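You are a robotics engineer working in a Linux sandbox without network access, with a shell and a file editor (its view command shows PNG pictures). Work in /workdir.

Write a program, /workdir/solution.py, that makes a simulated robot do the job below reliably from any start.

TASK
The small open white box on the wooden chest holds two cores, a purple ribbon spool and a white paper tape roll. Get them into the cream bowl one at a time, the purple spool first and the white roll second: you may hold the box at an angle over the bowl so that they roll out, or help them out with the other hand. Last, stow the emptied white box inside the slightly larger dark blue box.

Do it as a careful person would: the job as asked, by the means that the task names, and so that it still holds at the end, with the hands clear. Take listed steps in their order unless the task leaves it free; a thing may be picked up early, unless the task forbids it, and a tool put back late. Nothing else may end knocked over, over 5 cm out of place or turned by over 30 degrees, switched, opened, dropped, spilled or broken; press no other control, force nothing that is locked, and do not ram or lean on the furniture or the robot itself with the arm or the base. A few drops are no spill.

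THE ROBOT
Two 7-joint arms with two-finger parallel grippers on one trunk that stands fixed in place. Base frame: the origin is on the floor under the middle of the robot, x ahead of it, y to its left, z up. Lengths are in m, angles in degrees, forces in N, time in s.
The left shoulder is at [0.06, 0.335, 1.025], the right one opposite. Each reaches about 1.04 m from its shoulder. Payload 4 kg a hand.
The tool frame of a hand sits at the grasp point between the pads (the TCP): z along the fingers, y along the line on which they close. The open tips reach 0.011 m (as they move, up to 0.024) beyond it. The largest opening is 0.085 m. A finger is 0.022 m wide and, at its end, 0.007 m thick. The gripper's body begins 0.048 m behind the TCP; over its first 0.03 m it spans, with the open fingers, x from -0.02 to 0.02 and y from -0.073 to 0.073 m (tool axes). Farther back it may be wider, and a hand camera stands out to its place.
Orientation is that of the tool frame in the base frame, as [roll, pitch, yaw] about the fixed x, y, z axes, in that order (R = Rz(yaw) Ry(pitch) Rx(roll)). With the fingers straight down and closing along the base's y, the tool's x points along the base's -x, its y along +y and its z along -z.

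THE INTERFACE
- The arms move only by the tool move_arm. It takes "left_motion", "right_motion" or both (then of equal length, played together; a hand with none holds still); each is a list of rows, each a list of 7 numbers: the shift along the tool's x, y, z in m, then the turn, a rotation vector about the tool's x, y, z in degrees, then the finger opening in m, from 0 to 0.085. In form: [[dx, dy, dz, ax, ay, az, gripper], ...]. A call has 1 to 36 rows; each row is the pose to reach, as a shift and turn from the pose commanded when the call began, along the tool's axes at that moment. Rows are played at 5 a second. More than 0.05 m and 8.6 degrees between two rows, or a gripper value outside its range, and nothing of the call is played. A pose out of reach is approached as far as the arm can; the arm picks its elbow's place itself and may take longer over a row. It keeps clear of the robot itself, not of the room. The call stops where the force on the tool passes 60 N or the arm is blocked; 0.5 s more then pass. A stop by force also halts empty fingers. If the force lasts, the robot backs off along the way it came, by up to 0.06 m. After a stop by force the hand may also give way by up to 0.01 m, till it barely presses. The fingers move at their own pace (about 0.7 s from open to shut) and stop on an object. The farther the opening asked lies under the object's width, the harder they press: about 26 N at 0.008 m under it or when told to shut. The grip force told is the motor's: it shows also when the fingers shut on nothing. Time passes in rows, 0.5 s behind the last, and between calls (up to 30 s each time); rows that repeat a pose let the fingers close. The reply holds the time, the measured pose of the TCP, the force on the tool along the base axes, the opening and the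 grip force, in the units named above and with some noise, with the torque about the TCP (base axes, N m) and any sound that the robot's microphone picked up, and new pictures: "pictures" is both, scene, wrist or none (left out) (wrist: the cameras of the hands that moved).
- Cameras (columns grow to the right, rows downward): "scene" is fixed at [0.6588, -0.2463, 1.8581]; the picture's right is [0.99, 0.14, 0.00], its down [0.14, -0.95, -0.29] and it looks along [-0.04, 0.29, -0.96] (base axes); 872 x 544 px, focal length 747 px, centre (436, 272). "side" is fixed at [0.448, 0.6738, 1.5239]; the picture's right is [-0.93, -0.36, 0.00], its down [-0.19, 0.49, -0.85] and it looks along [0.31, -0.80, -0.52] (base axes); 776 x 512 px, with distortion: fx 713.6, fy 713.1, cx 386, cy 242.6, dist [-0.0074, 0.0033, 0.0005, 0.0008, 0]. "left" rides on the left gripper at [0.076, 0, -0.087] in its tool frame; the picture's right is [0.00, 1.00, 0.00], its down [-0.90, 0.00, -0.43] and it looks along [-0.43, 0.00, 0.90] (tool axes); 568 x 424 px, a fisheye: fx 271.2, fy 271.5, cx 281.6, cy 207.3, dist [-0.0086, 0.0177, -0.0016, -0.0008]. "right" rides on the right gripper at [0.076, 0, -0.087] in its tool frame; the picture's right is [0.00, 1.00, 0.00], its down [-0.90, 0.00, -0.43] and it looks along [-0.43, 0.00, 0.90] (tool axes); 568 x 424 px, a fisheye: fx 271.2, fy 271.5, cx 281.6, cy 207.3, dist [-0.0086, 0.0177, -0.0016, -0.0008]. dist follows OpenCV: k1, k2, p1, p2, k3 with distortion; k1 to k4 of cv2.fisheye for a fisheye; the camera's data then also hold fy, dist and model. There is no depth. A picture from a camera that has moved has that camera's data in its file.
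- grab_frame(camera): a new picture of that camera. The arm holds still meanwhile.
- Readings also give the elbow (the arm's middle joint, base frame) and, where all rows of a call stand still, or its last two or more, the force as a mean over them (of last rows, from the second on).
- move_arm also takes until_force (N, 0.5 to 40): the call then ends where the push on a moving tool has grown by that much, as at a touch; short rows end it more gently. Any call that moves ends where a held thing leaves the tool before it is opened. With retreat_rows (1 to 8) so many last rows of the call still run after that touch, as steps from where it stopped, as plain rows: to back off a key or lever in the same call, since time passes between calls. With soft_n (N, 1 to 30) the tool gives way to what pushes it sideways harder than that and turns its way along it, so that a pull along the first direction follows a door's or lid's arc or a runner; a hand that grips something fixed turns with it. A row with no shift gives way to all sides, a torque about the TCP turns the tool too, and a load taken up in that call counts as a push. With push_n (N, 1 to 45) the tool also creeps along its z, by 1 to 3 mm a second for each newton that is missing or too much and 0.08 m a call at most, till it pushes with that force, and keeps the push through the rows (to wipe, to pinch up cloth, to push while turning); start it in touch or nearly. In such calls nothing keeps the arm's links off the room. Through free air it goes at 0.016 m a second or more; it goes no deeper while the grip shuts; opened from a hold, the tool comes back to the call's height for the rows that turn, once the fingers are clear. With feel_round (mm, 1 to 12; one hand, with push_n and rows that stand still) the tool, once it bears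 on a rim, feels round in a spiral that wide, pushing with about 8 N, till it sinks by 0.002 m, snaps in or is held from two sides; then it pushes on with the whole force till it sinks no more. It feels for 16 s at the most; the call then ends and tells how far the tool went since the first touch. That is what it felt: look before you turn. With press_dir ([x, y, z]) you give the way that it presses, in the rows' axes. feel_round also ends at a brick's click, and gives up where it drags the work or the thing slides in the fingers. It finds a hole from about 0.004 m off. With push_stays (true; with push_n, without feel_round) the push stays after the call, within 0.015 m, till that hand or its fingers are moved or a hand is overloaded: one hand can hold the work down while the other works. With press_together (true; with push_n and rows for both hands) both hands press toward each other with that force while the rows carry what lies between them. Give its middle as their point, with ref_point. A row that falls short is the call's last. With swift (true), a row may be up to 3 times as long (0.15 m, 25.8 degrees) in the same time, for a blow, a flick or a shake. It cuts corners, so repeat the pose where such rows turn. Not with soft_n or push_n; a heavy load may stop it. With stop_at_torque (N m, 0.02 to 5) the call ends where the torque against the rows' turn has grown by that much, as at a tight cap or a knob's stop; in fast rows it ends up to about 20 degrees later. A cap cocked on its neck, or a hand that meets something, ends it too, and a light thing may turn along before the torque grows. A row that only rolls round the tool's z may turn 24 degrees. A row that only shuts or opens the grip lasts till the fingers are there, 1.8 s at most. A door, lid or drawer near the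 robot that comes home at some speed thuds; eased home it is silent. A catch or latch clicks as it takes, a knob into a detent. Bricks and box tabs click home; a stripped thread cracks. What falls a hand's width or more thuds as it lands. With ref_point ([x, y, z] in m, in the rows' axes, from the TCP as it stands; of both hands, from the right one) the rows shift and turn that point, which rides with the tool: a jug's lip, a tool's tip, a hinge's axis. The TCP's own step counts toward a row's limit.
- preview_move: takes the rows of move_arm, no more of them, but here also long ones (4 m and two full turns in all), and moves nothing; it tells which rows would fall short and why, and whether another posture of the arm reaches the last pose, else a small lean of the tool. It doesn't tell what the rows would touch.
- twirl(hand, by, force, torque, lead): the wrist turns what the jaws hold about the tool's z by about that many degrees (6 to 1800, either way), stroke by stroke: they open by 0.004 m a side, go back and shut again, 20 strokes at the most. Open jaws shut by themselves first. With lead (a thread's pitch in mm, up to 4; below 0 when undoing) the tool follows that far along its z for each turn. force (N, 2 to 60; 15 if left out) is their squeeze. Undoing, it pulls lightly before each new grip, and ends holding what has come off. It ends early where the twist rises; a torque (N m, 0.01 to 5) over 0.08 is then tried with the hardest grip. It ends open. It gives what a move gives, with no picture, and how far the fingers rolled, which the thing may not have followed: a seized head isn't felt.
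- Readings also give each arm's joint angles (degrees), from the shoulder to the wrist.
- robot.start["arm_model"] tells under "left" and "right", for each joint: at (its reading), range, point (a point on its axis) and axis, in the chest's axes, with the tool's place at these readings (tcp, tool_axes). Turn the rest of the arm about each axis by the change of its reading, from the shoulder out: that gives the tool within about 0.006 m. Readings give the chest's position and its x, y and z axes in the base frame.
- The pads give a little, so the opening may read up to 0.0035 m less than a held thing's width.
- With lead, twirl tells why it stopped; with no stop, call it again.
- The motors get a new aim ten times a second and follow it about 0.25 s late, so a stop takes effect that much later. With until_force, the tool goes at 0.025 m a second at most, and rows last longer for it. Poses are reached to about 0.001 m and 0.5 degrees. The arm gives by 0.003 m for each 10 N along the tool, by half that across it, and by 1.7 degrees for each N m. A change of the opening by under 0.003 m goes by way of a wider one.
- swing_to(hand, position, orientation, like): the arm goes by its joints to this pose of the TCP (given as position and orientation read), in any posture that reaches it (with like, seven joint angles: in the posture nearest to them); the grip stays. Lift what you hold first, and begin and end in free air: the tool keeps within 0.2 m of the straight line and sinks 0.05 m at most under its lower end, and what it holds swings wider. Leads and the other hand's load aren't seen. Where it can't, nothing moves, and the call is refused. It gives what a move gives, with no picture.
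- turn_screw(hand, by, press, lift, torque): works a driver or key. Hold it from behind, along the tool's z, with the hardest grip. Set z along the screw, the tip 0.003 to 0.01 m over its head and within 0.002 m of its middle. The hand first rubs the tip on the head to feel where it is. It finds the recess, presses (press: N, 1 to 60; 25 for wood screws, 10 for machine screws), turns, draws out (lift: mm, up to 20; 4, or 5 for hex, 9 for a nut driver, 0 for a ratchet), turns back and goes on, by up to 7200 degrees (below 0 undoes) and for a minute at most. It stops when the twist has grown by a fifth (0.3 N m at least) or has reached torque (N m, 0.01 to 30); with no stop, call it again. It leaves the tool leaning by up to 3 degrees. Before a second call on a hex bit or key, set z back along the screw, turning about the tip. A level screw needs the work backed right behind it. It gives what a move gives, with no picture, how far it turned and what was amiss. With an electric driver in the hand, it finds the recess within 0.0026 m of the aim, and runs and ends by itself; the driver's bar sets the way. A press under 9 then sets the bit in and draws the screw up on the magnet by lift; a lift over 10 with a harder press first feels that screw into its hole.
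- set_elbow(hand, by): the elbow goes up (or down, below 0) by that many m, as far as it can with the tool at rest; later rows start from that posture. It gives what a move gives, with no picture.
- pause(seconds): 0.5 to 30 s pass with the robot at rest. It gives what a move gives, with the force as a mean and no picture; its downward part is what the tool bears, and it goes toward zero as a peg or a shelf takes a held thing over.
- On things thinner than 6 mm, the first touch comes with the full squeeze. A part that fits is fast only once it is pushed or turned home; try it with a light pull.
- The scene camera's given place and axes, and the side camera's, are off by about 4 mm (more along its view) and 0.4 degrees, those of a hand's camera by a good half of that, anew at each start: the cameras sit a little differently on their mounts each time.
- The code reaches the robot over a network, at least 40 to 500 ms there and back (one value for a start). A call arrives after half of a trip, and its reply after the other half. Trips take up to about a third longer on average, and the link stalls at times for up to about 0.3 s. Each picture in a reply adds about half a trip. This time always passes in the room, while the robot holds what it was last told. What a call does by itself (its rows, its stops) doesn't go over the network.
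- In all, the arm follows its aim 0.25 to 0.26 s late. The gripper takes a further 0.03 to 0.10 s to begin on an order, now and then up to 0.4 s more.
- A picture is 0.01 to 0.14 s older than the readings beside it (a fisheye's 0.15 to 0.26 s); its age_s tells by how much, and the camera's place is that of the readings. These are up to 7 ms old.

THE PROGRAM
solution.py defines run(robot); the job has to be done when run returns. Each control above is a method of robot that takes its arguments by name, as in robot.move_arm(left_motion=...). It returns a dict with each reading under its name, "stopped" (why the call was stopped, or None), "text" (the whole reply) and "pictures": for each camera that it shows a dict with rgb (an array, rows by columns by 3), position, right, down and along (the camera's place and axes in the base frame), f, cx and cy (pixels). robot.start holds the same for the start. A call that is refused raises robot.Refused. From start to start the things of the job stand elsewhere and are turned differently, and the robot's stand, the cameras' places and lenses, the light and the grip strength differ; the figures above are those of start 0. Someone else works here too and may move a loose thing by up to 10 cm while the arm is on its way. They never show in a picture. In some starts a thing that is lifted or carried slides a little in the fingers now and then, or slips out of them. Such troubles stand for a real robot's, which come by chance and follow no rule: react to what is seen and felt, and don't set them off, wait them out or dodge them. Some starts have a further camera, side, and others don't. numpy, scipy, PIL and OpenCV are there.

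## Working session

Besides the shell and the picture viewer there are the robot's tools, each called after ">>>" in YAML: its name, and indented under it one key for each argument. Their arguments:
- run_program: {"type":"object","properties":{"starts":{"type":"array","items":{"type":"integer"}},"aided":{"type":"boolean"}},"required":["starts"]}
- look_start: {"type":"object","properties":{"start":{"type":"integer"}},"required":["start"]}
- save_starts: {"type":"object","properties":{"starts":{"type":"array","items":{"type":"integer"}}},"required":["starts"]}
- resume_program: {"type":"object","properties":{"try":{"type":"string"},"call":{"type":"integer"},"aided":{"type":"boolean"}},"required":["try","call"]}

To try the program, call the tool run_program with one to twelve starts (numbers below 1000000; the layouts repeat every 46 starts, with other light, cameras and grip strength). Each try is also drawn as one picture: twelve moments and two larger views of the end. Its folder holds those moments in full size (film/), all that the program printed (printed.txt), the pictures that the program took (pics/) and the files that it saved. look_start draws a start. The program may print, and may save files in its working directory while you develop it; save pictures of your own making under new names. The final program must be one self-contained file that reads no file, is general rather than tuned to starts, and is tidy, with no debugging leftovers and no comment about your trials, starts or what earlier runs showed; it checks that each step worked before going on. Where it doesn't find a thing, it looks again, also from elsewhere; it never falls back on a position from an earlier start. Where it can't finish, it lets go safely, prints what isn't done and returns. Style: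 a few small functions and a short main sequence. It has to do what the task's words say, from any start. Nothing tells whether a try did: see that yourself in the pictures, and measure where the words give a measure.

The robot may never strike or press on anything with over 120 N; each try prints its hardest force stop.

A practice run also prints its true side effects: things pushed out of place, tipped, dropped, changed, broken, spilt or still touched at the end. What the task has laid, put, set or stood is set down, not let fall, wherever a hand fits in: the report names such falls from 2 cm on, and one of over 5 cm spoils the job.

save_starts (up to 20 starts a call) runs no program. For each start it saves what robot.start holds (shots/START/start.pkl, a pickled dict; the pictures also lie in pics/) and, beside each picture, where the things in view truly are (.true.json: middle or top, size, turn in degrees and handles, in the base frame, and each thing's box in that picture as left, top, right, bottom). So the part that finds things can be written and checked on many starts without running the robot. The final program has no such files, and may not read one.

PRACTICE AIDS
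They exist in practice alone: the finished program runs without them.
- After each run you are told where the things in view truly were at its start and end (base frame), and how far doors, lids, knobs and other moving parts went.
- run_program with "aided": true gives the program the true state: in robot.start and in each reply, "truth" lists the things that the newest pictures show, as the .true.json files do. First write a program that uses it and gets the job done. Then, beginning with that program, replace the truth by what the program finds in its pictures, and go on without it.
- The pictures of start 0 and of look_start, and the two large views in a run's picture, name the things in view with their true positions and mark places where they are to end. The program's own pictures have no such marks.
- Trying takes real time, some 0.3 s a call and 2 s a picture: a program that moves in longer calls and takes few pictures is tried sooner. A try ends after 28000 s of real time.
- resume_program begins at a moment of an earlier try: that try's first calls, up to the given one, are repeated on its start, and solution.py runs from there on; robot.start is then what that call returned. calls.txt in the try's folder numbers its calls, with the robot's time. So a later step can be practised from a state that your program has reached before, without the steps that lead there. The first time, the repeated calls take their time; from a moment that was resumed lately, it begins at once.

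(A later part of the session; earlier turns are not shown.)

```bash
cd /workdir; sed -n 330,780p dev.py
```

```text
    """Points for a plan that leaves the hand this much room."""
    return 1000 * min(room, 0.004) - 10 * (room < 0.001)


class Arm:
    def __init__(self, robot, hand):
        self.robot, self.hand = robot, hand
        self.shoulder = np.array([0.06, 0.335 if hand == "left" else -0.335, 1.025])
        self.home = Pose(self.shoulder * [1, 0.9, 1] + [0.32, 0, 0.125], leaning(20))
        self.opening, self.load, self.width = OPEN, None, 0
        self.note(robot.start)
        self.aim = self.pose

    def note(self, reply):
        self.pose = Pose(reply[self.hand + "_position"], spin("xyz", reply[self.hand + "_orientation"]))
        self.fingers_apart, self.stopped = reply[self.hand + "_opening"], reply.get("stopped")
        self.reply = reply  # DBG

    def unfold(self):
        """Swings to the home pose, in the posture with the elbow up and the wrist's joints mid-range."""
        self.note(self.robot.swing_to(hand=self.hand, position=self.home.at.tolist(), like=[0, -13, 0, 102, 0, 71, 0],
                                      orientation=self.home.turn.as_euler("xyz", degrees=True).tolist()))
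        self.aim = self.pose

    def spare(self, pose):
        """How much farther the arm could stretch at this pose."""
        return WRIST_REACH - np.linalg.norm(pose.at - HAND_LENGTH * pose.axis - self.shoulder)

    def swerve(self, pose):
        """By how much the hand is turned away from the line in which the arm reaches out."""
        return (bearing(pose.turn.apply([0, 1, 0])) - bearing(pose.at - self.shoulder) + 270) % 360 - 180

    def within_reach(self, pose, pivot=None):
        """The pose, leaning away from the shoulder, about the pivot or the TCP, by as much as it takes to reach it."""
        hinge = spin("z", bearing(pose.at - self.shoulder)).apply([0, -1, 0])
        pivot = pose.at if pivot is None else pivot
        options = (Pose(pivot, Rot.from_rotvec(hinge * more, degrees=True)) * (pose + -pivot) for more in range(45))
        return next((option for option in options if self.spare(option) > 0), pose)

    def at_height(self, pose, height):
        return self.within_reach(pose + UP * max(height - pose.at[2], 0))

    def go(self, *way, opening=None, **options):
        """Moves through the poses in straight, eased lines. Returns whether it got to the last one."""
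        self.opening = self.opening if opening is None else opening
        poses = []
        for a, b in zip((self.aim,) + way, way):
            size = max(np.linalg.norm(b.at - a.at) / 0.03, (a.turn.inv() * b.turn).magnitude() / 0.093)
            poses += [a.toward(b, (1 - np.cos(angle)) / 2) for angle in np.linspace(0, np.pi, 3 + int(size))[1:]]
        poses.append(way[-1])
        for first in range(0, len(poses), 36):
            steps = [self.aim.inv() * pose for pose in poses[first:first + 36]]
            rows = [[*step.at.tolist(), *step.turn.as_rotvec(degrees=True).tolist(), self.opening] for step in steps]
            self.note(self.robot.move_arm(**{self.hand + "_motion": rows}, **options))
            self.aim = self.aim * steps[-1]
            dbg_move(self, options)  # DBG
            arrived = not self.stopped and np.linalg.norm(self.aim.at - self.pose.at) < 0.006
            self.aim = self.aim.toward(self.pose, 0.3 if arrived else 1)
            self.check_load()
            if not arrived:
                return False
        return True

    def must_go(self, *way, **options):
        if not self.go(*way, **options):
            raise Trouble(f"the {self.hand} arm did not get to its goal: {self.stopped or 'out of reach'}")

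    def check_load(self):
        """Keeps track of where the held thing is, and of whether it is still held."""
        if self.load:
            self.load.pose = self.pose * self.grip.inv()
            if self.fingers_apart < 0.4 * self.width:
                lost, self.load = self.load, None
                raise Trouble(f"the {lost.name} slipped out of the fingers")

    def travel(self, pose, opening=None):
        """Goes to a pose over the chest, rising clear of the things on it first."""
        if self.aim.at[2] < CLEAR - 0.035:
            self.must_go(self.at_height(self.aim, CLEAR))
        self.must_go(pose, opening=opening)

    def look(self):
        view = View(self.robot, self.hand)
        outline = hand_outline(self.fingers_apart)
        for side, (back, front) in itertools.product((1, -1), ((-0.03, TIP), (-0.06, -0.015))):
            view.hide(self.pose(outline[(outline[:, 1] * side >= 0) & (outline[:, 2] > back) & (outline[:, 2] <= front)]))
        return view

    def look_at(self, place, distance, aside=0.0):
        """Brings the hand camera before the place, as nearly over it as the arm's reach allows."""
        target = np.array([place[0], place[1], CHEST_TOP + 0.09])
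        for lean in range(20, 72, 2):
            turn = leaning(lean, bearing(target - self.shoulder))
            pose = Pose(target - turn.apply(CAMERA_AT + distance * CAMERA_LOOKS + [0, aside, 0]), turn)
            if self.spare(pose) > 0.005:
                break
        self.travel(pose, 0 if self.load else OPEN)
        return self.look()

    def pick(self, thing, grip):
        """Takes hold of the thing, after a last look from just above it."""
        self.travel(self.at_height(hovering(thing.pose * grip.pose), CLEAR - 0.03), grip.opening)
        confirm(thing, self.look())
        pinch = thing.pose * grip.pose
        self.go(self.within_reach(pinch.toward(hovering(pinch), 0.8)), pinch, until_force=4)
        if np.linalg.norm(pinch.at - self.pose.at) > 0.008:
            raise Trouble(f"the fingers met something on their way to the {thing.name}")
        self.go(self.aim, opening=0)
        if not 0.4 * grip.width < self.fingers_apart < grip.width + 0.007:
            raise Trouble(f"the fingers did not close on the {thing.name}")
        self.load, self.width, self.origin = thing, self.fingers_apart, self.aim
        self.grip = thing.pose.inv() * self.pose

    def measure_load(self):
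        """Sees how the held thing sits in the fingers by now, and returns the view with that thing left out."""
        view = self.look()
        pose, value = fit(self.load, [view], self.load.pose, (0.02, 0.003, 0.02), (1.5, 15, 1.5), self.pose.turn)
        if value < SEEN:
            raise Trouble(f"the {self.load.name} does not sit well in the fingers")
        self.load.pose, self.grip = pose, pose.inv() * self.pose
        view.hide(pose(self.load.points))
        return view

    def let_go(self, away=None):
        """Opens the fingers a little, draws them out and rises clear."""
        self.load = None
        self.go(self.aim, opening=min(self.fingers_apart * 1.3 + 0.003, OPEN))
        out = self.within_reach(self.aim + 0.035 * (-self.aim.axis if away is None else away))
        self.go(out, self.at_height(out, CLEAR))

    def retreat(self):
        """Sets what the hand still holds back where it came from, and takes the hand out of everything."""
        if self.load:
            height = max(self.aim.at[2], CLEAR + self.load.height)
            self.must_go(self.at_height(self.aim, height), self.at_height(self.origin, height))
            self.go(self.origin, until_force=3)
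        if self.opening == 0 or self.aim.at[2] < CLEAR - 0.035:
            self.let_go(UP)


# ---------------------------------------------------------------- finding

class Job:
    def __init__(self, robot):
        self.robot = robot
        self.arms = [Arm(robot, "left"), Arm(robot, "right")]
        self.white = Box("white box", "white", 0.059, 0.087, 0.003)
        self.blue = Box("blue box", "blue", 0.072, 0.107, 0.003)
        self.bowl = Thing("bowl", "white", 0.082, 0.076, 0.004)
        self.spool = Core("purple spool", "purple", 0.021, 0.052, 0.003)
        self.roll = Core("white roll", "white", 0.0283, 0.037, 0.0088)
        self.white.rests.append((Pose(UP * 0.13), 0.045, 30, 45))
        self.blue.rests = [(Pose(UP * 0.12), 0.015, 13, 45)]

    def use(self, arm):
        """Makes this the working arm, and takes the other one out of its way."""
        if arm is not self.arm:
            self.arm.travel(self.arm.home)
            self.arm = arm
        return arm

    def others(self, thing):
        things = (self.white, self.blue, self.bowl, self.spool, self.roll)
        return [other for other in things if other is not thing and other.pose]


def overviews(job):
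    """Wide views of the chest, each from another place."""
    job.arm.travel(job.arm.home)
    for camera in ("scene", "side"):
        if camera in job.robot.start["pictures"]:
            yield View(job.robot, camera)
    for aside in (0.12, -0.12):
        yield job.arm.look_at(WORKPLACE + [-0.05, aside, 0], 0.35)


def search(job, thing):
    """Places where the thing may be: where it was last seen, then where wide views show something like it."""
    if thing.pose:
        yield thing.pose.at
    for view in overviews(job):
        for sought in (thing, job.white, job.bowl) if isinstance(thing, Core) else (thing,):
            pose = recognise(sought, [view], WORKPLACE, 0.38, SEEN)
            if pose:
                yield pose.at


def find(job, thing):
    """Fixes the thing's pose with the hand camera from two sides, and returns these views."""
    for place in search(job, thing):
        for _ in range(3):
            distance = 0.25 if thing is job.blue else 0.2
            views = [job.arm.look_at(place, distance, aside + RNG.uniform(-0.005, 0.005)) for aside in (0.03, -0.03)]
            pose = recognise(thing, views, place, 0.13)
            if pose is None:
                break
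            if apart(pose.at, place) < 0.06:
                thing.pose = pose
                return views
            place = pose.at
    raise Trouble(f"the {thing.name} was not found")


def notice(views, things):
    """Brings the poses of those things up to date that these views show near their last places."""
    for thing in things:
        thing.pose = recognise(thing, views, thing.pose.at, 0.11) or thing.pose


def survey(job):
    """Finds the boxes and the bowl. The cores are first looked for in the white box."""
    view = View(job.robot, "scene")
    for thing in (job.white, job.bowl, job.blue):
        thing.pose = recognise(thing, [view], WORKPLACE, 0.38)
    for thing in (job.blue, job.bowl, job.white):
        if thing.pose is None or thing is not job.blue:
            find(job, thing)
    for core in (job.spool, job.roll):
        core.pose = core.rests[0][0] + [*job.white.pose.at[:2], CHEST_TOP]


# ---------------------------------------------------------------- the cores

def is_in_bowl(job, core):
    views = find(job, core)
    near = [thing for thing in job.others(core) if thing is not job.blue and apart(thing.pose.at, core.pose.at) < 0.13]
    notice(views, near)
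    return apart(core.middle, job.bowl.middle) < 0.06 and core.middle[2] < job.bowl.pose.at[2]


def room_for_hand(things, pose, opening):
    """How near the hand comes to the chest and these things; its tips, which could land on a rim, need more room."""
    outline = hand_outline(opening)
    tips = np.concatenate([pose.toward(hovering(pose), part)(outline[outline[:, 2] > 0.014]) for part in (0, 0.3, 0.6)])
    hand = pose(outline)
    return min(hand[:, 2].min() - CHEST_TOP - 0.003, *(min(t.gap(hand), t.gap(tips) - 0.004) for t in things))


def plan_core_grip(job, core):
    """The arm and the grip that leave the hand the most room."""
    options = []
    for grip in core.grips():
        pose = core.pose * grip.pose
        for arm in job.arms if pose.axis[2] < -0.75 else ():
            if arm.spare(pose + UP * 0.05) > 0 and abs(arm.swerve(pose)) < 80:
                room = room_for_hand(job.others(core), pose, grip.opening)
                awkward = (180 - pose.tilt) / 15 + abs(arm.swerve(pose)) / 60 + 2 * (arm is not job.arm)
                options.append((roominess(room) + 450 * grip.depth - awkward + RNG.uniform(0, 0.3), room, arm, grip))
    if not options:
        raise Trouble(f"the {core.name} is out of reach")
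    _, room, arm, grip = max(options, key=lambda option: option[0])
    print("grip", arm.hand, round(room, 4), grip.depth, round(grip.width, 4), round(180 - (core.pose * grip.pose).tilt), round(arm.swerve(core.pose * grip.pose)))  # DBG
    return arm, grip


def plan_set_down(job, core, other, berth):
    """The hand's pose that sets the held core on the bowl's floor, at least berth away from the other one."""
    arm, bowl, options = job.arm, job.bowl.pose.at, []
    body = arm.grip.inv()(core.points)
    outline = np.concatenate([body, hand_outline(arm.width + 0.006)])
    outward = spin("z", bearing(bowl - arm.shoulder))
    for swerve, out, around in itertools.product((-30, 0, 30), (0.026, 0.031, 0.036, 0.042), range(0, 360, 30)):
        spot = bowl + (outward * spin("z", around)).apply([out, 0, (out - 0.026) / 2 + 0.006 - job.bowl.height])
        turn = spin("z", swerve - arm.swerve(Pose(bowl, arm.origin.turn))) * arm.origin.turn
        turn = arm.within_reach(Pose(spot + outward.apply([0.012, 0, 0.065]), turn)).turn
        pose = Pose(spot - [*turn.apply(body).mean(0)[:2], turn.apply(body)[:, 2].min()], turn)
        room = min(other.gap(pose(outline)) - berth, job.bowl.gap(pose(outline)))
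        options.append((roominess(room) - 300 * out - abs(swerve) / 60 + np.cos(np.radians(around)), pose))
    print("down", np.round(max(options, key=lambda option: option[0])[0], 1))  # DBG
    return max(options, key=lambda option: option[0])[1]


def move_core(job, core):
    other = job.roll if core is job.spool else job.spool
    arm, grip = plan_core_grip(job, core)
    job.use(arm).pick(core, grip)
    for attempt in range(4):
        down, before = plan_set_down(job, core, other, 0.005 + 0.003 * attempt), job.bowl.pose.at
        arm.travel(arm.at_height(down, CLEAR))
        pose = recognise(job.bowl, [arm.look()], before, 0.12)
        if pose is None:
            break
        job.bowl.pose = pose
        if apart(pose.at, before) < 0.008:
            arm.must_go(arm.within_reach(down + UP * 0.07))
            arm.go(arm.within_reach(down + UP * 0.045), down, until_force=2.5)
            if arm.pose.at[2] < down.at[2] + 0.012 + 0.008 * attempt:
                return arm.let_go()
        elif apart(other.middle, before) < job.bowl.half:
            other.pose += pose.at - before
    raise Trouble(f"the {core.name} could not be set down in the bowl")


# ---------------------------------------------------------------- the box

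def is_stowed(job):
    views = find(job, job.white)
    if apart(job.white.middle, job.blue.middle) > 0.1:
        return False
    for view in views:
        view.hide(job.white.pose(job.white.points[job.white.points[:, 2] == 0]))
    blue = recognise(job.blue, views, job.white.middle, 0.05)
    if blue is None:
        return False
    job.blue.pose, within = blue, blue.inv() * job.white.pose
    print("within", np.round(within.at, 3), round(within.tilt, 1))  # DBG
    return abs(within.at[:2]).max() < 0.025 and within.at[2] < 0.015 and within.tilt < 14


def stow_poses(job, side, lift):
    """The white box in the blue box's frame: above it, half in, and tipped with its far edge at the floor.

    It keeps to the far wall, and the held wall, on this side, stays high, so that the finger fits between the boxes.
    """
    white, blue = job.white, job.blue
    tipped = spin("x", 10 * side)
    far_rim, far_foot = tipped.apply([[0, -side * white.half, 0], [0, -side * white.half, -white.height]])
    rest = Pose([0, -side * (blue.half - 0.004) - far_rim[1], 0.006 + lift - blue.height - far_foot[2]], tipped)
    return Pose([0, side * 0.003, white.height + 0.02]), Pose([0, -side * 0.008, white.height - 0.045]), rest


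def box_grip(box, side, lean, along, depth):
    turn = leaning(lean)
    tip = np.array([along, side * (box.half - box.wall / 2), FINGER_HALF_WIDTH * np.sin(np.radians(lean)) - depth])
    return Grip(Pose(tip, turn) * Pose(UP * -TIP), depth, box.wall, 0.024)


def plan_stow(job, arms):
    """The arm, the grip and the way into the blue box that leave the most room and reach to spare."""
    options, slim, wide = [], hand_outline(0.005), hand_outline(0.024)
    quarters = [Pose(turn=spin("z", 90 * k)) for k in range(4)]
    for arm, first, second in itertools.product(arms, quarters, quarters):
        start, goal = job.white.pose * first, job.blue.pose * second
        swerve = max(abs(arm.swerve(pose * Pose(turn=leaning(0)))) for pose in (start, goal))
        for side, lean, along, depth in itertools.product((1, -1), range(10, 66, 3) if swerve < 65 else (), np.arange(-0.015, 0.021, 0.005), (0.032, 0.028, 0.024, 0.02)):
            grip = box_grip(job.white, side, lean, along, depth)
            pinch = start * grip.pose
            spare, _, last = (arm.spare(goal * pose * grip.pose) for pose in stow_poses(job, side, 0))
            if min(spare + 0.03, last, arm.spare(pinch + UP * 0.05)) > 0:
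                room = min(job.white.gap(pinch(wide[wide[:, 2] < 0])), job.bowl.gap(pinch(wide)), job.blue.gap(pinch(wide)))
                lift = next(lift for lift in np.arange(0, 1, 0.002)
                            if job.blue.gap((goal * stow_poses(job, side, lift)[-1] * grip.pose)(slim)) > 0.0005)
                value = roominess(room) + 450 * depth - 250 * lift + 150 * min(spare, 0.012) - lean / 12 - swerve / 40 - 40 * abs(along)
                options.append((value, arm, grip, side, start, goal, stow_poses(job, side, lift)))
                options[-1] += (arm.hand, side, lean, along, depth, np.round([spare, room, lift], 4), round(swerve)),  # DBG
    if not options:
        raise Trouble("the boxes are out of reach")
    _, arm, grip, side, job.white.pose, job.blue.pose, way, *note = max(options, key=lambda option: option[0])
    print("stow", *note)  # DBG
    return arm, grip, side, way


def stow(job):
    arm = job.use(plan_stow(job, job.arms)[0])
    if apart(job.white.middle, job.blue.middle) > 0.1:
        find(job, job.blue)
    _, grip, side, (above, half_in, rest) = plan_stow(job, [arm])

    def hand_at(pose):
        box = job.blue.pose * pose
        return arm.within_reach(box * arm.grip, box(UP * -job.white.height))

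    arm.pick(job.white, grip)
    height = hand_at(above).at[2] + 0.02
    for _ in range(3):
        beside = job.blue.pose * Pose([-0.05, -side * 0.07, 0]) * above * arm.grip
        arm.must_go(arm.at_height(arm.aim, height), arm.at_height(beside, height))
        confirm(job.blue, arm.measure_load())
        arm.must_go(hand_at(above))
        arm.measure_load()
        arm.must_go(hand_at(above))
        arm.go(hand_at(half_in), hand_at(rest), hand_at(rest + UP * -0.012), until_force=3)
        print("short", np.round(job.white.pose.at - (job.blue.pose * rest).at, 3))  # DBG
        if job.white.pose.at[2] < (job.blue.pose * rest).at[2] + 0.02:
            arm.look()  # DBG
            return arm.let_go(job.blue.pose.axis)
    raise Trouble("the white box does not go into the blue one")


# ---------------------------------------------------------------- the job

def achieve(job, is_done, act, *things):
    """Looks, and acts till the look shows that it is done. After trouble the hand backs out and starts anew."""
    for _ in range(TRIES):
        try:
            job.arm.retreat()
            if is_done(job, *things):
                return True
            act(job, *things)
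        except (Trouble, job.robot.Refused) as trouble:
            print("Trouble:", trouble)
    return False


def is_surveyed(job):
    return job.roll.pose is not None


def are_arms_home(job):
    return all(np.linalg.norm(arm.pose.at - arm.home.at) < 0.01 for arm in job.arms)


def unfold_arms(job):
    for arm in job.arms:
        arm.unfold()


def park(job):
    job.arm.travel(job.arm.home, OPEN)


def run(robot):
    dbg_start(robot)  # DBG
    job = Job(robot)
    steps = [("unfold the arms", are_arms_home, unfold_arms),
             ("find the boxes and the bowl", is_surveyed, survey),
             ("get the purple spool into the bowl", is_in_bowl, move_core, job.spool),
             ("get the white roll into the bowl", is_in_bowl, move_core, job.roll),
             ("stow the white box in the blue one", is_stowed, stow)]
    while steps and achieve(job, *steps[0][1:]):
        steps.pop(0)
    achieve(job, are_arms_home, park)
    dbg_end(robot)  # DBG
    print("Not done: " + "; ".join(step[0] for step in steps) if steps else "Done.")
```

```bash
cd /workdir; cat dbg.py; cat drop.py; cat summ.py; cat off.py
```

```text
import builtins, sys, time
_log = open("log.txt", "w", buffering=1)
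_truth = {}
_n = [0]
_NAMES = {"white box": "small white gift box", "blue box": "small blue gift box", "bowl": "scrap bowl", "purple spool": "purple ribbon spool", "white roll": "white tape roll"}
def print(*a, **k):
    builtins.print(*a, file=_log)
    if _log.tell() and a and isinstance(a[0], str) and (a[0][0].isupper()): builtins.print(f"#{_n[0]}", *a)
def dbg_start(robot):
    def wrap(name):
        f = getattr(robot, name)
        def g(*a, **k):
            r = f(*a, **k); _n[0] += 1
            for t in r.get("truth", []) or []:
                o = _truth.get(t["name"]); _truth[t["name"]] = t
                if t["name"] in _NAMES.values() and (not o or np.linalg.norm(np.subtract(o["centre"], t["centre"])) > 0.004):
                    print(f"    truth#{_n[0]}", t["name"], t["centre"], t.get("yaw"), t.get("tilt"))
            return r
        setattr(robot, name, g)
    for n in ("move_arm", "grab_frame", "swing_to", "pause", "preview_move"): wrap(n)
def dbg_fit(thing, views, pose, value):
    c = pose(UP * -thing.height / 2); t = _truth.get(_NAMES[thing.name]); o = ""
    if t: o = f"err {np.round(1000 * (c - t['centre'])).astype(int)} tilt* {t['tilt']}" + (f" yawerr {(bearing(pose.turn.apply([1, 0, 0])) - t['yaw'] + 45) % 90 - 45:.1f}" if thing.square else "")
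    f = sys._getframe(2)
    print(f"  fit#{_n[0]} {f.f_back.f_code.co_name}/{f.f_code.co_name} {thing.name} v{value:.2f} {np.round(c, 3)} tilt {pose.tilt:.1f} yaw {bearing(pose.turn.apply([1, 0, 0])):.0f}", o)
    v = views[-1]; im = v.camera["rgb"][..., ::-1].copy(); im[v.free < 1] = im[v.free < 1] // 2 + np.uint8([40, 0, 0])
    im = cv2.resize(im, None, fx=1.5, fy=1.5)
    for q in v.project(pose(thing.points))[thing.visible(pose.inv()(v.eye)[None])[0] > 0]:
        cv2.circle(im, tuple(int(x) for x in np.round((q + .5) * 1.5 - .5)), 1, (0, 255, 0), -1)
    cv2.imwrite(f"fit_{_n[0]:03d}_{thing.name.replace(' ', '')}_{value:.2f}.jpg", im)
def dbg_move(arm, options):
    r = arm.reply; h = arm.hand
    extra = [l for l in r["text"].split("\n") if not l.startswith(("t:", "left_", "right_", "chest", "left joints", "right joints"))]
    print(f"mv#{_n[0]} t{r['t']} {h[0]} {np.round(arm.pose.at, 3)} e{np.round(1000 * (arm.pose.at - arm.aim.at)).astype(int)} {np.degrees((arm.pose.turn.inv() * arm.aim.turn).magnitude()):.1f} F{r[h + '_force']} o{r[h + '_opening']} g{r[h + '_gripper_force']} j4:{r[h + '_joint angles'][3]:.0f}", options.get("until_force", ""), *extra)
def dbg_end(robot):
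    for k in range(2):
        robot.pause(seconds=4); robot.grab_frame(camera="scene")

_plan = {}
_arm = [None]
_dbg_start0, _dbg_move0 = dbg_start, dbg_move
def dbg_move(arm, options):
    _arm[0] = arm; _dbg_move0(arm, options)
def dbg_start(robot):
    _dbg_start0(robot)
    rng = np.random.default_rng(int(abs(robot.start["left_position"][0]) * 1e4) + int(robot.start["pictures"]["scene"]["rgb"][100:110, 100:110].sum()))
    for name in DROPS[rng.integers(len(DROPS))]:
        _plan[name] = [int(rng.integers(2)), rng.uniform(0.3, 0.95) if 1 else 0]
    f = robot.move_arm
    def g(**k):
        arm = _arm[0]
        if arm and arm.load and arm.load.name in _plan:
            p = _plan[arm.load.name]; p[0] -= 1
            if p[0] < 0:
                del _plan[arm.load.name]
                rows = k[arm.hand + "_motion"]; i = int((p[1] if arm.aim.at[2] < 0.97 else (p[1] - 0.3) * 1.2) * len(rows))
                rows += [list(rows[-1]) for _ in range(4)]
                for r in rows[i:i + 3]: r[6] = arm.width + 0.005
                print("Test drop of", arm.load.name, "row", i, "of", len(rows) - 4, "lift" if arm.aim.at[2] < 0.97 else "travel")
        return f(**k)
    robot.move_arm = g
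import sys,re,glob,numpy as np
for d in sorted(sum([glob.glob(f'/workdir/runs/{a}_*') for a in sys.argv[1:]],[]), key=lambda d:(d.split('_start')[0],int(d.split('start')[-1]))):
    L=open(d+'/log.txt').read().split('\n')
    def tr(name): return [(int(m[1]),np.array(eval(m[2])),float(m[3]),float(m[4])) for l in L for m in [re.match(r'\s+truth#(\d+) '+name+r' (\[.*\]) (\S+) (\S+)',l)] if m]
    b=tr('small blue gift box'); w=tr('scrap bowl')
    f=lambda b:f"{1000*np.linalg.norm((b[-1][1]-b[0][1])[:2]):.0f}mm/{(b[-1][2]-b[0][2]+180)%360-180:.0f}°" if b else '-'
    t=[l for l in L if l.startswith('mv#')][-1].split()[1]
    within=[l[7:] for l in L if l.startswith('within')]
    print(d.split('/')[-1],t,'blue',f(b),f"last#{b[-1][0]}" if b else '','bowl',f(w).split('/')[0],'tries',sum(l.startswith('short') for l in L),within[-1] if within else '',[l[:90] for l in L if l[:1].isupper()])
import json, cv2, numpy as np, glob, os, time
os.chdir('/workdir/v')
exec(open('/workdir/dev.py').read())
def dbg_fit(*a): pass
class Fake:
    def __init__(self, f):
        self.c = json.load(open(f + '.json')); self.c['rgb'] = cv2.imread(f + '.png')[..., ::-1].copy()
    def grab_frame(self, camera): return {"pictures": {camera: self.c}}
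def view(f): return View(Fake(f), "x")
class R0:
    start = {h + k: v for h in ("left", "right") for k, v in (("_position", [0.4, 0, 1.1]), ("_orientation", [180, 0, 0]), ("_opening", 0.08))}
job = Job(R0)
```

```bash
cd /workdir; python3 summ.py 019; ls runs/019_start53 | head -20; for s in 53; do grep -v '^  fit' runs/019_start$s/log.txt | tail -60 | cut -c1-260; done
```

```text
019_start46 t248.4 blue 0mm/0° last#1 bowl 0mm tries 0 [-0.009  0.007 -0.005] 0.7 ['Test drop of white roll row 1 of 13 travel', 'Trouble: the white roll slipped out of the fingers', 'Test drop of white box row 3 of 5 travel', 'Trouble: the white box slipped out of the fingers', 'Done.']
019_start47 t311.8 blue 35mm/25° last#106 bowl 0mm tries 0  ['Test drop of purple spool row 4 of 6 lift', 'Trouble: the purple spool slipped out of the fingers', 'Test drop of white box row 3 of 5 travel', 'Trouble: the white box slipped out of the fingers', 'Trouble: the white box is no longer where it was', 'Trouble: the boxes are out of reach', 'Trouble: the left arm did not get to its goal: out of reach', 'Trouble: the left arm did not get to its goal: out of reach', 'Trouble: the left arm did not get to its goal: stopped in row 19 (left hand): the arm was ', 'Trouble: the left arm did not get to its goal: out of reach', 'Not done: stow the white box in the blue one']
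019_start48 t292.2 blue 51mm/4° last#62 bowl 0mm tries 0  ['Test drop of purple spool row 2 of 13 travel', 'Trouble: the purple spool slipped out of the fingers', 'Trouble: the fingers met something on their way to the purple spool', 'Trouble: the fingers met something on their way to the purple spool', 'Trouble: the right arm did not get to its goal: out of reach', 'Trouble: the right arm did not get to its goal: out of reach', 'Trouble: the fingers met something on their way to the purple spool', 'Not done: get the purple spool into the bowl; get the white roll into the bowl; stow the w']
019_start49 t362.8 blue 0mm/0° last#1 bowl 0mm tries 0  ['Test drop of purple spool row 4 of 6 lift', 'Trouble: the purple spool slipped out of the fingers', 'Trouble: the fingers met something on their way to the purple spool', 'Trouble: the purple spool slipped out of the fingers', 'Trouble: the fingers met something on their way to the purple spool', 'Trouble: the fingers met something on their way to the purple spool', 'Trouble: the purple spool could not be set down in the bowl', 'Not done: get the purple spool into the bowl; get the white roll into the bowl; stow the w']
019_start50 t248.4 blue 10mm/-7° last#107 bowl 0mm tries 1 [ 0.003 -0.003 -0.005] 1.3 ['Test drop of white roll row 4 of 7 lift', 'Trouble: the white roll slipped out of the fingers', 'Test drop of white box row 10 of 17 lift', 'Trouble: the white box slipped out of the fingers', 'Done.']
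019_start51 t207.7 blue 1mm/-1° last#75 bowl 10mm tries 0 [-0.009 -0.006 -0.008] 2.0 ['Test drop of purple spool row 2 of 6 lift', 'Trouble: the purple spool slipped out of the fingers', 'Test drop of white box row 2 of 5 travel', 'Trouble: the white box slipped out of the fingers', 'Done.']
019_start52 t302.6 blue 0mm/0° last#1 bowl 0mm tries 1 [ 0.004  0.005 -0.008] 6.2 ['Test drop of purple spool row 4 of 6 lift', 'Trouble: the purple spool slipped out of the fingers', 'Trouble: the purple spool slipped out of the fingers', 'Test drop of white box row 15 of 20 lift', 'Trouble: the white box slipped out of the fingers', 'Done.']
019_start53 t379.5 blue 12mm/5° last#61 bowl 8mm tries 0  ['Test drop of purple spool row 8 of 15 travel', 'Trouble: the purple spool slipped out of the fingers', 'Test drop of white box row 0 of 5 travel', 'Trouble: the white box slipped out of the fingers', 'Trouble: the white box was not found', 'Trouble: the left arm did not get to its goal: out of reach', 'Trouble: the left arm did not get to its goal: out of reach', 'Trouble: the white box was not found', 'Trouble: the white box was not found', 'Not done: stow the white box in the blue one']
019_start54 t246.9 blue 7mm/0° last#88 bowl 8mm tries 1 [-0.001 -0.    -0.008] 4.7 ['Test drop of purple spool row 6 of 13 travel', 'Trouble: the purple spool slipped out of the fingers', 'Test drop of white box row 9 of 19 lift', 'Trouble: the white box slipped out of the fingers', 'Done.']
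019_start56 t207.3 blue 0mm/0° last#1 bowl 0mm tries 0 [-0.006 -0.01   0.011] 13.1 ['Test drop of purple spool row 4 of 6 lift', 'Trouble: the purple spool slipped out of the fingers', 'Test drop of white box row 2 of 5 travel', 'Trouble: the white box slipped out of the fingers', 'Done.']
019_start58 t261.6 blue 5mm/-2° last#100 bowl 0mm tries 1 [-0.007  0.006 -0.012] 2.2 ['Test drop of purple spool row 4 of 6 lift', 'Trouble: the purple spool slipped out of the fingers', 'Test drop of white box row 7 of 15 lift', 'Trouble: the white box slipped out of the fingers', 'Done.']
019_start59 t385.7 blue 0mm/0° last#1 bowl 0mm tries 0  ['Test drop of purple spool row 8 of 12 travel', 'Trouble: the purple spool slipped out of the fingers', 'Test drop of white box row 0 of 5 travel', 'Trouble: the white box slipped out of the fingers', 'Trouble: the right arm did not get to its goal: out of reach', 'Trouble: the right arm did not get to its goal: out of reach', 'Trouble: the right arm did not get to its goal: out of reach', 'Trouble: the right arm did not get to its goal: out of reach', 'Trouble: the right arm did not get to its goal: out of reach', 'Trouble: the right arm did not get to its goal: out of reach', 'Not done: stow the white box in the blue one']
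calls.txt
film
film.png
fit_003_bluebox_0.74.jpg
fit_003_bowl_0.79.jpg
fit_003_whitebox_0.69.jpg
fit_007_bowl_0.58.jpg
fit_011_whitebox_0.52.jpg
fit_011_whitebox_0.70.jpg
fit_015_purplespool_0.72.jpg
fit_015_whitebox_0.53.jpg
fit_015_whitebox_0.68.jpg
fit_015_whiteroll_0.73.jpg
fit_017_purplespool_0.73.jpg
fit_027_bowl_0.55.jpg
fit_027_purplespool_0.23.jpg
fit_027_purplespool_0.29.jpg
fit_027_purplespool_0.66.jpg
fit_031_whitebox_0.55.jpg
fit_031_whitebox_0.65.jpg
    truth#59 small white gift box [0.908, -0.057, 1.047] -176.0 2
mv#59 t149.3 l [0.904 0.002 1.081] e[ 0 -1  0] 0.5 F[0.7, -0.4, -0.5] o0.0028 g25.0 j4:26 
Test drop of white box row 0 of 5 travel
    truth#61 small white gift box [0.936, -0.168, 0.922] -174.0 85
    truth#61 small blue gift box [0.943, 0.005, 0.906] 9.0 2
mv#61 t153.2 l [0.951 0.074 1.055] e[ 0  0 -1] 0.3 F[0.8, 0.8, -0.7] o0.0 g25.1 j4:24 
Trouble: the white box slipped out of the fingers
mv#62 t154.6 l [0.951 0.074 1.055] e[ 0  0 -1] 0.2 F[-0.3, -0.9, -0.2] o0.002 g0.2 j4:24 
mv#63 t156.4 l [0.95  0.074 1.09 ] e[-1  0 -1] 0.1 F[-1.0, 1.1, -0.4] o0.002 g0.0 j4:26 
mv#64 t158.6 l [0.906 0.067 1.014] e[0 1 0] 0.4 F[0.0, 0.0, 1.2] o0.0853 g0.0 j4:34 
mv#66 t160.3 l [0.883 0.004 1.012] e[ 0  0 -1] 0.2 F[-0.6, 0.1, 0.4] o0.0853 g0.1 j4:35 
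mv#68 t168.6 l [0.381 0.302 1.152] e[1 0 2] 0.2 F[0.4, 0.3, -1.3] o0.0853 g0.0 j4:102 
mv#71 t179.3 l [ 0.631 -0.305  1.018] e[ 3  0 -2] 0.4 F[0.3, 0.1, -0.7] o0.0853 g0.0 j4:32 
mv#73 t181.0 l [ 0.573 -0.348  1.02 ] e[-1  0  1] 0.3 F[-0.1, 0.5, -0.4] o0.0853 g0.1 j4:34 
mv#75 t188.5 l [0.707 0.127 1.178] e[ 1 -1  0] 0.1 F[0.3, -0.5, -0.5] o0.0853 g0.1 j4:34 
mv#77 t195.3 l [ 0.721 -0.274  1.012] e[-1 -2  0] 0.3 F[0.0, -0.2, 0.8] o0.0853 g0.1 j4:33 
mv#79 t196.9 l [ 0.684 -0.312  1.014] e[1 0 2] 0.4 F[0.5, -0.1, 0.3] o0.0853 g0.1 j4:34 
mv#81 t202.8 l [ 0.674 -0.082  1.171] e[-1  1  0] 0.3 F[-0.6, -0.3, 0.1] o0.0853 g0.1 j4:38 
mv#83 t209.4 l [0.903 0.221 1.022] e[0 0 1] 0.3 F[-0.4, 0.6, 0.1] o0.0853 g0.0 j4:29 
mv#85 t210.9 l [0.893 0.161 1.022] e[-1 -2  0] 0.2 F[-0.1, -0.3, -0.6] o0.0853 g0.1 j4:29 
Trouble: the white box was not found
mv#87 t215.7 l [0.904 0.066 1.012] e[-2 -1 -1] 0.2 F[-0.1, -0.2, 0.4] o0.0853 g0.1 j4:34 
mv#89 t217.2 l [0.888 0.012 1.011] e[ 1  0 -3] 0.2 F[-0.2, 0.3, -0.3] o0.0853 g0.0 j4:34 
mv#91 t224.9 l [0.379 0.302 1.149] e[-1  0 -1] 0.2 F[0.2, -0.3, 0.2] o0.0853 g0.0 j4:102 
mv#94 t235.8 l [ 0.583 -0.272  1.026] e[0 0 0] 0.3 F[0.2, 0.1, 0.5] o0.0853 g0.0 j4:31 
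mv#96 t237.3 l [ 0.542 -0.308  1.027] e[ 3 -1  0] 0.3 F[0.5, 0.5, -0.1] o0.0853 g0.0 j4:30 
mv#98 t244.6 l [0.706 0.128 1.179] e[0 0 1] 0.3 F[0.0, 0.4, -0.2] o0.0853 g0.1 j4:34 
mv#100 t251.3 l [ 0.72  -0.273  1.017] e[-1 -1  3] 0.3 F[-1.3, 0.6, 0.1] o0.0853 g0.0 j4:28 
mv#102 t252.8 l [ 0.68  -0.314  1.017] e[1 0 3] 0.2 F[-0.6, 0.4, 0.3] o0.0853 g0.2 j4:28 
mv#104 t258.1 l [ 0.675 -0.084  1.17 ] e[-1 -1 -1] 0.3 F[0.4, 0.2, -0.8] o0.0853 g0.1 j4:38 
mv#106 t264.9 l [0.85  0.352 1.03 ] e[-1 -8  2] 2.4 F[-3.1, -9.5, 1.7] o0.0853 g0.1 j4:31 
Trouble: the left arm did not get to its goal: out of reach
mv#107 t267.9 l [0.904 0.072 1.021] e[ 0 10  7] 2.4 F[0.8, -0.3, 0.2] o0.0853 g0.1 j4:34 
Trouble: the left arm did not get to its goal: out of reach
mv#108 t269.0 l [0.907 0.07  1.013] e[ 0  1 -1] 0.4 F[-0.9, 0.3, -0.7] o0.0853 g0.0 j4:33 
mv#110 t270.7 l [0.885 0.006 1.015] e[0 0 1] 0.1 F[0.5, 0.9, 0.4] o0.0853 g0.2 j4:33 
mv#112 t278.2 l [0.38  0.3   1.152] e[ 0 -2  2] 0.2 F[0.2, -0.4, 0.0] o0.0853 g0.1 j4:102 
mv#115 t288.2 l [ 0.578 -0.312  1.024] e[0 0 0] 0.3 F[-0.3, -0.1, -0.2] o0.0853 g0.0 j4:28 
mv#117 t289.7 l [ 0.538 -0.342  1.024] e[-1  1  0] 0.1 F[-0.4, 0.0, -0.1] o0.0853 g0.0 j4:30 
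mv#119 t296.9 l [0.708 0.128 1.178] e[ 1  0 -1] 0.3 F[-0.4, 0.4, -0.7] o0.0853 g0.1 j4:34 
mv#121 t303.5 l [ 0.721 -0.28   1.011] e[0 0 0] 0.2 F[-0.2, -0.3, 0.8] o0.0853 g0.1 j4:32 
mv#123 t305.0 l [ 0.681 -0.322  1.014] e[1 0 2] 0.1 F[1.2, 0.1, -0.6] o0.0853 g0.0 j4:31 
mv#125 t310.3 l [ 0.674 -0.082  1.17 ] e[-1  1  0] 0.2 F[0.3, -0.9, -0.3] o0.0853 g0.1 j4:38 
mv#127 t316.4 l [0.904 0.208 1.018] e[-1  0 -1] 0.4 F[0.8, -0.8, -0.5] o0.0853 g0.0 j4:33 
mv#129 t318.2 l [0.891 0.146 1.018] e[-1  0 -1] 0.4 F[1.2, -0.5, 0.0] o0.0853 g0.0 j4:33 
Trouble: the white box was not found
mv#131 t322.5 l [0.906 0.064 1.013] e[ 0 -2 -1] 0.3 F[0.0, 0.1, -0.8] o0.0853 g0.1 j4:34 
mv#133 t324.1 l [0.883 0.008 1.014] e[-1  1  0] 0.3 F[0.1, 0.2, 0.2] o0.0853 g0.1 j4:35 
mv#135 t331.8 l [0.381 0.3   1.149] e[ 1 -2 -1] 0.2 F[-0.6, -0.6, 0.2] o0.0853 g0.0 j4:102 
mv#138 t341.9 l [ 0.603 -0.264  1.025] e[0 1 0] 0.2 F[-0.2, -0.3, 0.0] o0.0853 g0.2 j4:33 
mv#140 t343.5 l [ 0.56  -0.299  1.027] e[-1  2  1] 0.2 F[0.6, 0.4, 0.4] o0.0853 g0.1 j4:33 
mv#142 t350.2 l [0.706 0.129 1.178] e[-1  1  0] 0.4 F[-0.1, 1.1, 1.1] o0.0853 g0.1 j4:33 
mv#144 t357.0 l [ 0.736 -0.306  1.007] e[ 1 -1  0] 0.2 F[-0.6, 0.1, 0.5] o0.0853 g0.1 j4:27 
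mv#146 t358.5 l [ 0.698 -0.346  1.007] e[ 1 -3  0] 0.2 F[1.0, -0.1, 0.2] o0.0853 g0.0 j4:26 
mv#148 t364.3 l [ 0.676 -0.083  1.171] e[0 0 0] 0.4 F[0.9, 0.4, -0.3] o0.0853 g0.1 j4:38 
mv#150 t370.5 l [0.885 0.208 1.024] e[-2  1  1] 0.2 F[-0.8, -0.2, -0.1] o0.0853 g0.1 j4:30 
mv#152 t372.2 l [0.877 0.147 1.022] e[ 1 -1  0] 0.2 F[0.6, -0.7, -0.3] o0.0853 g0.0 j4:28 
Trouble: the white box was not found
mv#154 t379.5 l [0.38  0.303 1.15 ] e[0 1 0] 0.3 F[-0.6, -0.1, 0.8] o0.0853 g0.0 j4:102 
Not done: stow the white box in the blue one
```

```bash
cd /workdir; for s in 59 47; do echo == $s; grep -v '^  fit' runs/019_start$s/log.txt | tail -42 | cut -c1-330; done
```

```text
== 59
    truth#67 small white gift box [0.858, -0.076, 1.001] -149.0 1
mv#67 t211.9 r [0.817 0.041 1.065] e[ 1 -1  1] 0.3 F[-0.1, 0.1, 1.0] o0.0021 g0.1 j4:34 
mv#68 t214.1 r [0.816 0.041 1.101] e[ 0 -1  1] 0.2 F[-0.1, 0.2, 0.0] o0.0021 g0.1 j4:25 
    truth#69 small white gift box [0.866, -0.088, 1.001] -148.0 3
mv#69 t216.2 r [0.81  0.013 1.024] e[-1  1  0] 0.1 F[0.2, 0.5, 0.0] o0.0849 g0.0 j4:30 
    truth#71 small white gift box [0.914, -0.184, 0.916] -161.0 91
mv#71 t219.1 r [ 0.833 -0.045  1.024] e[-1  1  0] 0.4 F[0.1, 0.4, -0.1] o0.0849 g0.0 j4:30 
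mv#73 t227.8 r [ 0.38  -0.301  1.151] e[1 1 1] 0.2 F[0.8, 0.3, 0.8] o0.0849 g0.1 j4:102 
mv#76 t239.4 r [0.676 0.083 1.17 ] e[0 0 0] 0.3 F[-0.4, 0.6, 0.3] o0.0849 g0.0 j4:36 
mv#78 t247.2 r [ 0.738 -0.339  1.031] e[-1 -1  0] 0.2 F[0.8, -0.3, 0.0] o0.0849 g0.1 j4:57 
mv#80 t250.1 r [ 0.734 -0.402  1.03 ] e[-2  0 -1] 0.2 F[-0.9, -0.2, 0.0] o0.0849 g0.0 j4:58 
mv#82 t256.9 r [ 0.707 -0.127  1.179] e[0 0 1] 0.3 F[-0.2, -0.5, 0.4] o0.0849 g0.1 j4:33 
mv#84 t264.6 r [0.423 0.249 1.033] e[ 8 -7  2] 1.6 F[4.3, -4.6, 1.0] o0.0849 g0.1 j4:57  right hand out of reach, approached as far as the arm can: row 18 (row 18: the arm would meet the other arm; short by 0.007 m and 1.0 degrees)
Trouble: the right arm did not get to its goal: out of reach
mv#85 t269.2 r [0.806 0.013 1.035] e[-4  1 11] 1.6 F[0.0, 1.1, 0.1] o0.0849 g0.0 j4:30 
Trouble: the right arm did not get to its goal: out of reach
mv#86 t270.8 r [0.811 0.011 1.024] e[ 1  0 -1] 0.2 F[0.3, -0.5, 0.9] o0.0849 g0.1 j4:29 
mv#88 t273.6 r [ 0.836 -0.049  1.023] e[ 0 -1 -1] 0.2 F[-0.1, 0.5, 0.5] o0.0849 g0.0 j4:29 
mv#90 t282.1 r [ 0.38  -0.3    1.149] e[ 0  1 -1] 0.3 F[-0.3, -0.2, 0.2] o0.0849 g0.1 j4:102 
mv#93 t293.0 r [0.676 0.085 1.171] e[0 2 0] 0.2 F[0.1, -0.9, 0.0] o0.0849 g0.0 j4:36 
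mv#95 t301.1 r [ 0.75  -0.373  1.03 ] e[ 0 -1 -1] 0.3 F[-0.2, 0.7, -0.3] o0.0849 g0.0 j4:54 
mv#97 t303.7 r [ 0.744 -0.431  1.031] e[0 0 1] 0.3 F[0.0, 0.6, 0.8] o0.0849 g0.2 j4:53 
mv#99 t310.6 r [ 0.706 -0.129  1.178] e[-1 -1 -1] 0.3 F[0.7, 0.4, -0.2] o0.0849 g0.1 j4:34 
mv#101 t318.0 r [0.431 0.256 1.048] e[ 41 -49  17] 5.0 F[5.5, -8.4, -0.1] o0.0849 g0.1 j4:52  right hand out of reach, approached as far as the arm can: row 16 (row 16: the arm would meet the other arm; short by 0.01 m and 1.0 degrees)
Trouble: the right arm did not get to its goal: out of reach
mv#102 t322.6 r [0.804 0.007 1.039] e[-7 -3 15] 2.0 F[-0.6, 1.0, -0.3] o0.0849 g0.1 j4:32 
Trouble: the right arm did not get to its goal: out of reach
mv#103 t324.2 r [0.811 0.01  1.025] e[0 1 0] 0.3 F[0.0, 0.1, 0.5] o0.0849 g0.1 j4:29 
mv#105 t326.9 r [ 0.834 -0.042  1.024] e[1 1 0] 0.3 F[-0.2, -0.3, -0.8] o0.0849 g0.2 j4:28 
mv#107 t334.9 r [ 0.381 -0.3    1.149] e[ 1  1 -1] 0.3 F[-0.1, 0.0, -0.2] o0.0849 g0.0 j4:102 
mv#110 t344.9 r [ 0.572 -0.     1.029] e[ 0  0 -2] 0.2 F[0.5, -0.3, 0.2] o0.0849 g0.2 j4:75 
mv#112 t347.7 r [ 0.604 -0.057  1.03 ] e[-1 -1 -1] 0.2 F[0.0, 0.2, 0.0] o0.0849 g0.2 j4:75 
mv#114 t354.1 r [0.675 0.082 1.172] e[-1 -1  1] 0.2 F[-0.3, -0.1, 0.2] o0.0849 g0.1 j4:37 
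mv#116 t361.8 r [ 0.736 -0.332  1.032] e[0 1 1] 0.2 F[-0.3, 0.8, -0.7] o0.0849 g0.1 j4:58 
mv#118 t364.4 r [ 0.734 -0.39   1.032] e[1 0 1] 0.1 F[0.0, -0.2, 0.0] o0.0849 g0.1 j4:58 
mv#120 t371.5 r [ 0.707 -0.127  1.18 ] e[0 1 1] 0.2 F[0.0, -0.6, -0.2] o0.0849 g0.1 j4:33 
mv#122 t378.9 r [0.426 0.252 1.046] e[ 39 -48  15] 4.3 F[6.5, -9.6, 1.5] o0.0849 g0.2 j4:54  right hand out of reach, approached as far as the arm can: row 16 (row 16: the arm would meet the other arm; short by 0.004 m and 0.0 degrees)
Trouble: the right arm did not get to its goal: out of reach
mv#123 t384.1 r [ 0.365 -0.292  1.167] e[-15   9  17] 2.3 F[0.4, -0.3, -0.9] o0.0849 g0.0 j4:101 
Trouble: the right arm did not get to its goal: out of reach
mv#124 t385.7 r [ 0.38  -0.302  1.149] e[ 0  0 -1] 0.2 F[-0.2, -0.3, 0.0] o0.0849 g0.1 j4:102 
Not done: stow the white box in the blue one
== 47
mv#90 t211.8 l [0.875 0.008 1.016] e[ 0 -1 -1] 0.4 F[0.0, 0.0, -0.2] o0.0851 g0.1 j4:27 
mv#92 t219.7 l [0.379 0.301 1.151] e[-1 -1  1] 0.2 F[-1.0, -0.7, 0.4] o0.0851 g0.0 j4:102 
mv#94 t227.6 l [0.949 0.192 1.013] e[ 0  0 -1] 0.2 F[-0.6, 0.7, -0.1] o0.0851 g0.0 j4:26 
    truth#96 small white gift box [0.927, 0.017, 0.966] 165.0 36
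    truth#96 small blue gift box [0.932, 0.029, 0.907] 162.0 3
mv#96 t230.1 l [0.938 0.132 1.013] e[ 1  0 -1] 0.1 F[0.0, 0.7, -0.3] o0.0851 g0.0 j4:26 
    truth#98 small white gift box [0.939, 0.029, 0.962] 156.0 35
    truth#98 small blue gift box [0.943, 0.037, 0.903] 156.0 0
mv#98 t235.4 l [1.064 0.208 0.98 ] e[ -7 -13  -1] 2.4 F[-24.4, -4.2, 0.7] o0.0869 g4.1 j4:20 
Trouble: the left arm did not get to its goal: out of reach
    truth#99 small white gift box [0.885, -0.03, 0.977] -161.0 42
    truth#99 small blue gift box [0.884, 0.003, 0.928] -177.0 24
mv#99 t238.0 l [0.909 0.071 1.019] e[14  7  2] 2.4 F[0.2, 0.7, 2.6] o0.085 g0.1 j4:18 
Trouble: the left arm did not get to its goal: out of reach
    truth#100 small white gift box [0.883, -0.034, 0.977] -158.0 44
mv#100 t239.2 l [0.894 0.066 1.015] e[ 0  0 -1] 0.3 F[1.2, -0.1, -0.8] o0.085 g0.0 j4:34 
    truth#102 small white gift box [0.88, -0.078, 0.975] -147.0 54
    truth#102 small blue gift box [0.879, -0.03, 0.942] -174.0 46
mv#102 t241.2 l [0.874 0.008 1.02 ] e[-1 -1  3] 0.3 F[1.6, 1.4, 2.6] o0.0861 g0.5 j4:27 
    truth#104 small white gift box [0.853, 0.034, 0.96] -174.0 39
    truth#104 small blue gift box [0.859, 0.027, 0.903] -174.0 0
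mv#104 t248.8 l [0.381 0.302 1.149] e[ 1  1 -1] 0.3 F[0.7, 0.2, -0.4] o0.0854 g0.1 j4:102 
    truth#106 small white gift box [0.875, 0.03, 0.96] -179.0 39
    truth#106 small blue gift box [0.879, 0.024, 0.903] -179.0 0
mv#106 t255.7 l [0.85  0.073 1.023] e[-1  0  0] 0.3 F[-2.1, 1.0, 2.4] o0.0859 g1.1 j4:34 
    truth#108 small white gift box [0.882, 0.016, 0.927] -179.0 64
mv#108 t257.5 l [0.83  0.016 1.021] e[ 0  0 -2] 0.4 F[-0.7, 0.0, 0.0] o0.0851 g0.1 j4:33 
mv#111 t264.7 l [0.901 0.189 1.018] e[ 0 -1 -1] 0.5 F[-0.3, -0.3, 0.2] o0.0851 g0.2 j4:33 
mv#113 t266.6 l [0.887 0.125 1.017] e[ 0  0 -2] 0.3 F[0.1, -0.1, -0.6] o0.0851 g0.0 j4:34 
mv#115 t272.1 l [0.706 0.128 1.179] e[0 0 0] 0.4 F[0.2, -0.1, -0.7] o0.0851 g0.0 j4:35 
mv#117 t278.8 l [ 0.734 -0.317  1.004] e[-1  0 -1] 0.4 F[0.5, 0.0, 0.4] o0.0851 g0.1 j4:28 
mv#119 t280.4 l [ 0.695 -0.356  1.006] e[0 0 1] 0.2 F[0.4, 0.7, 0.4] o0.0851 g0.0 j4:30 
mv#121 t285.4 l [ 0.815 -0.21   1.005] e[1 0 0] 0.2 F[0.7, 0.1, -0.2] o0.0851 g0.0 j4:32 
mv#123 t287.2 l [ 0.777 -0.259  1.005] e[-1  0  0] 0.2 F[0.0, -0.2, 0.0] o0.0851 g0.1 j4:33 
mv#125 t292.6 l [ 0.915 -0.195  0.982] e[-1 -1  1] 0.3 F[-0.3, -0.1, 0.3] o0.0851 g0.1 j4:26 
mv#127 t294.9 l [ 0.888 -0.238  0.981] e[1 1 0] 0.2 F[-0.5, 0.0, 0.2] o0.0851 g0.0 j4:26 
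mv#129 t300.8 l [ 0.676 -0.082  1.17 ] e[ 0  1 -1] 0.3 F[-0.4, 0.4, 0.3] o0.0851 g0.1 j4:39 
mv#131 t308.2 l [0.727 0.353 1.043] e[  3 -37  13] 13.9 F[-0.4, 0.5, 0.1] o0.0851 g0.0 j4:70  stops so far: 1 stopped in row 19 (left hand): the arm was blocked (hand on something outside); the commanded pose is now the measured one
Trouble: the left arm did not get to its goal: stopped in row 19 (left hand): the arm was blocked (hand on something outside); the commanded pose is now the measured one
mv#132 t311.8 l [0.382 0.299 1.158] e[ 2 -2  8] 3.0 F[1.4, 0.4, 0.5] o0.0851 g0.0 j4:100  stops so far: 1
Trouble: the left arm did not get to its goal: out of reach
Not done: stow the white box in the blue one
```

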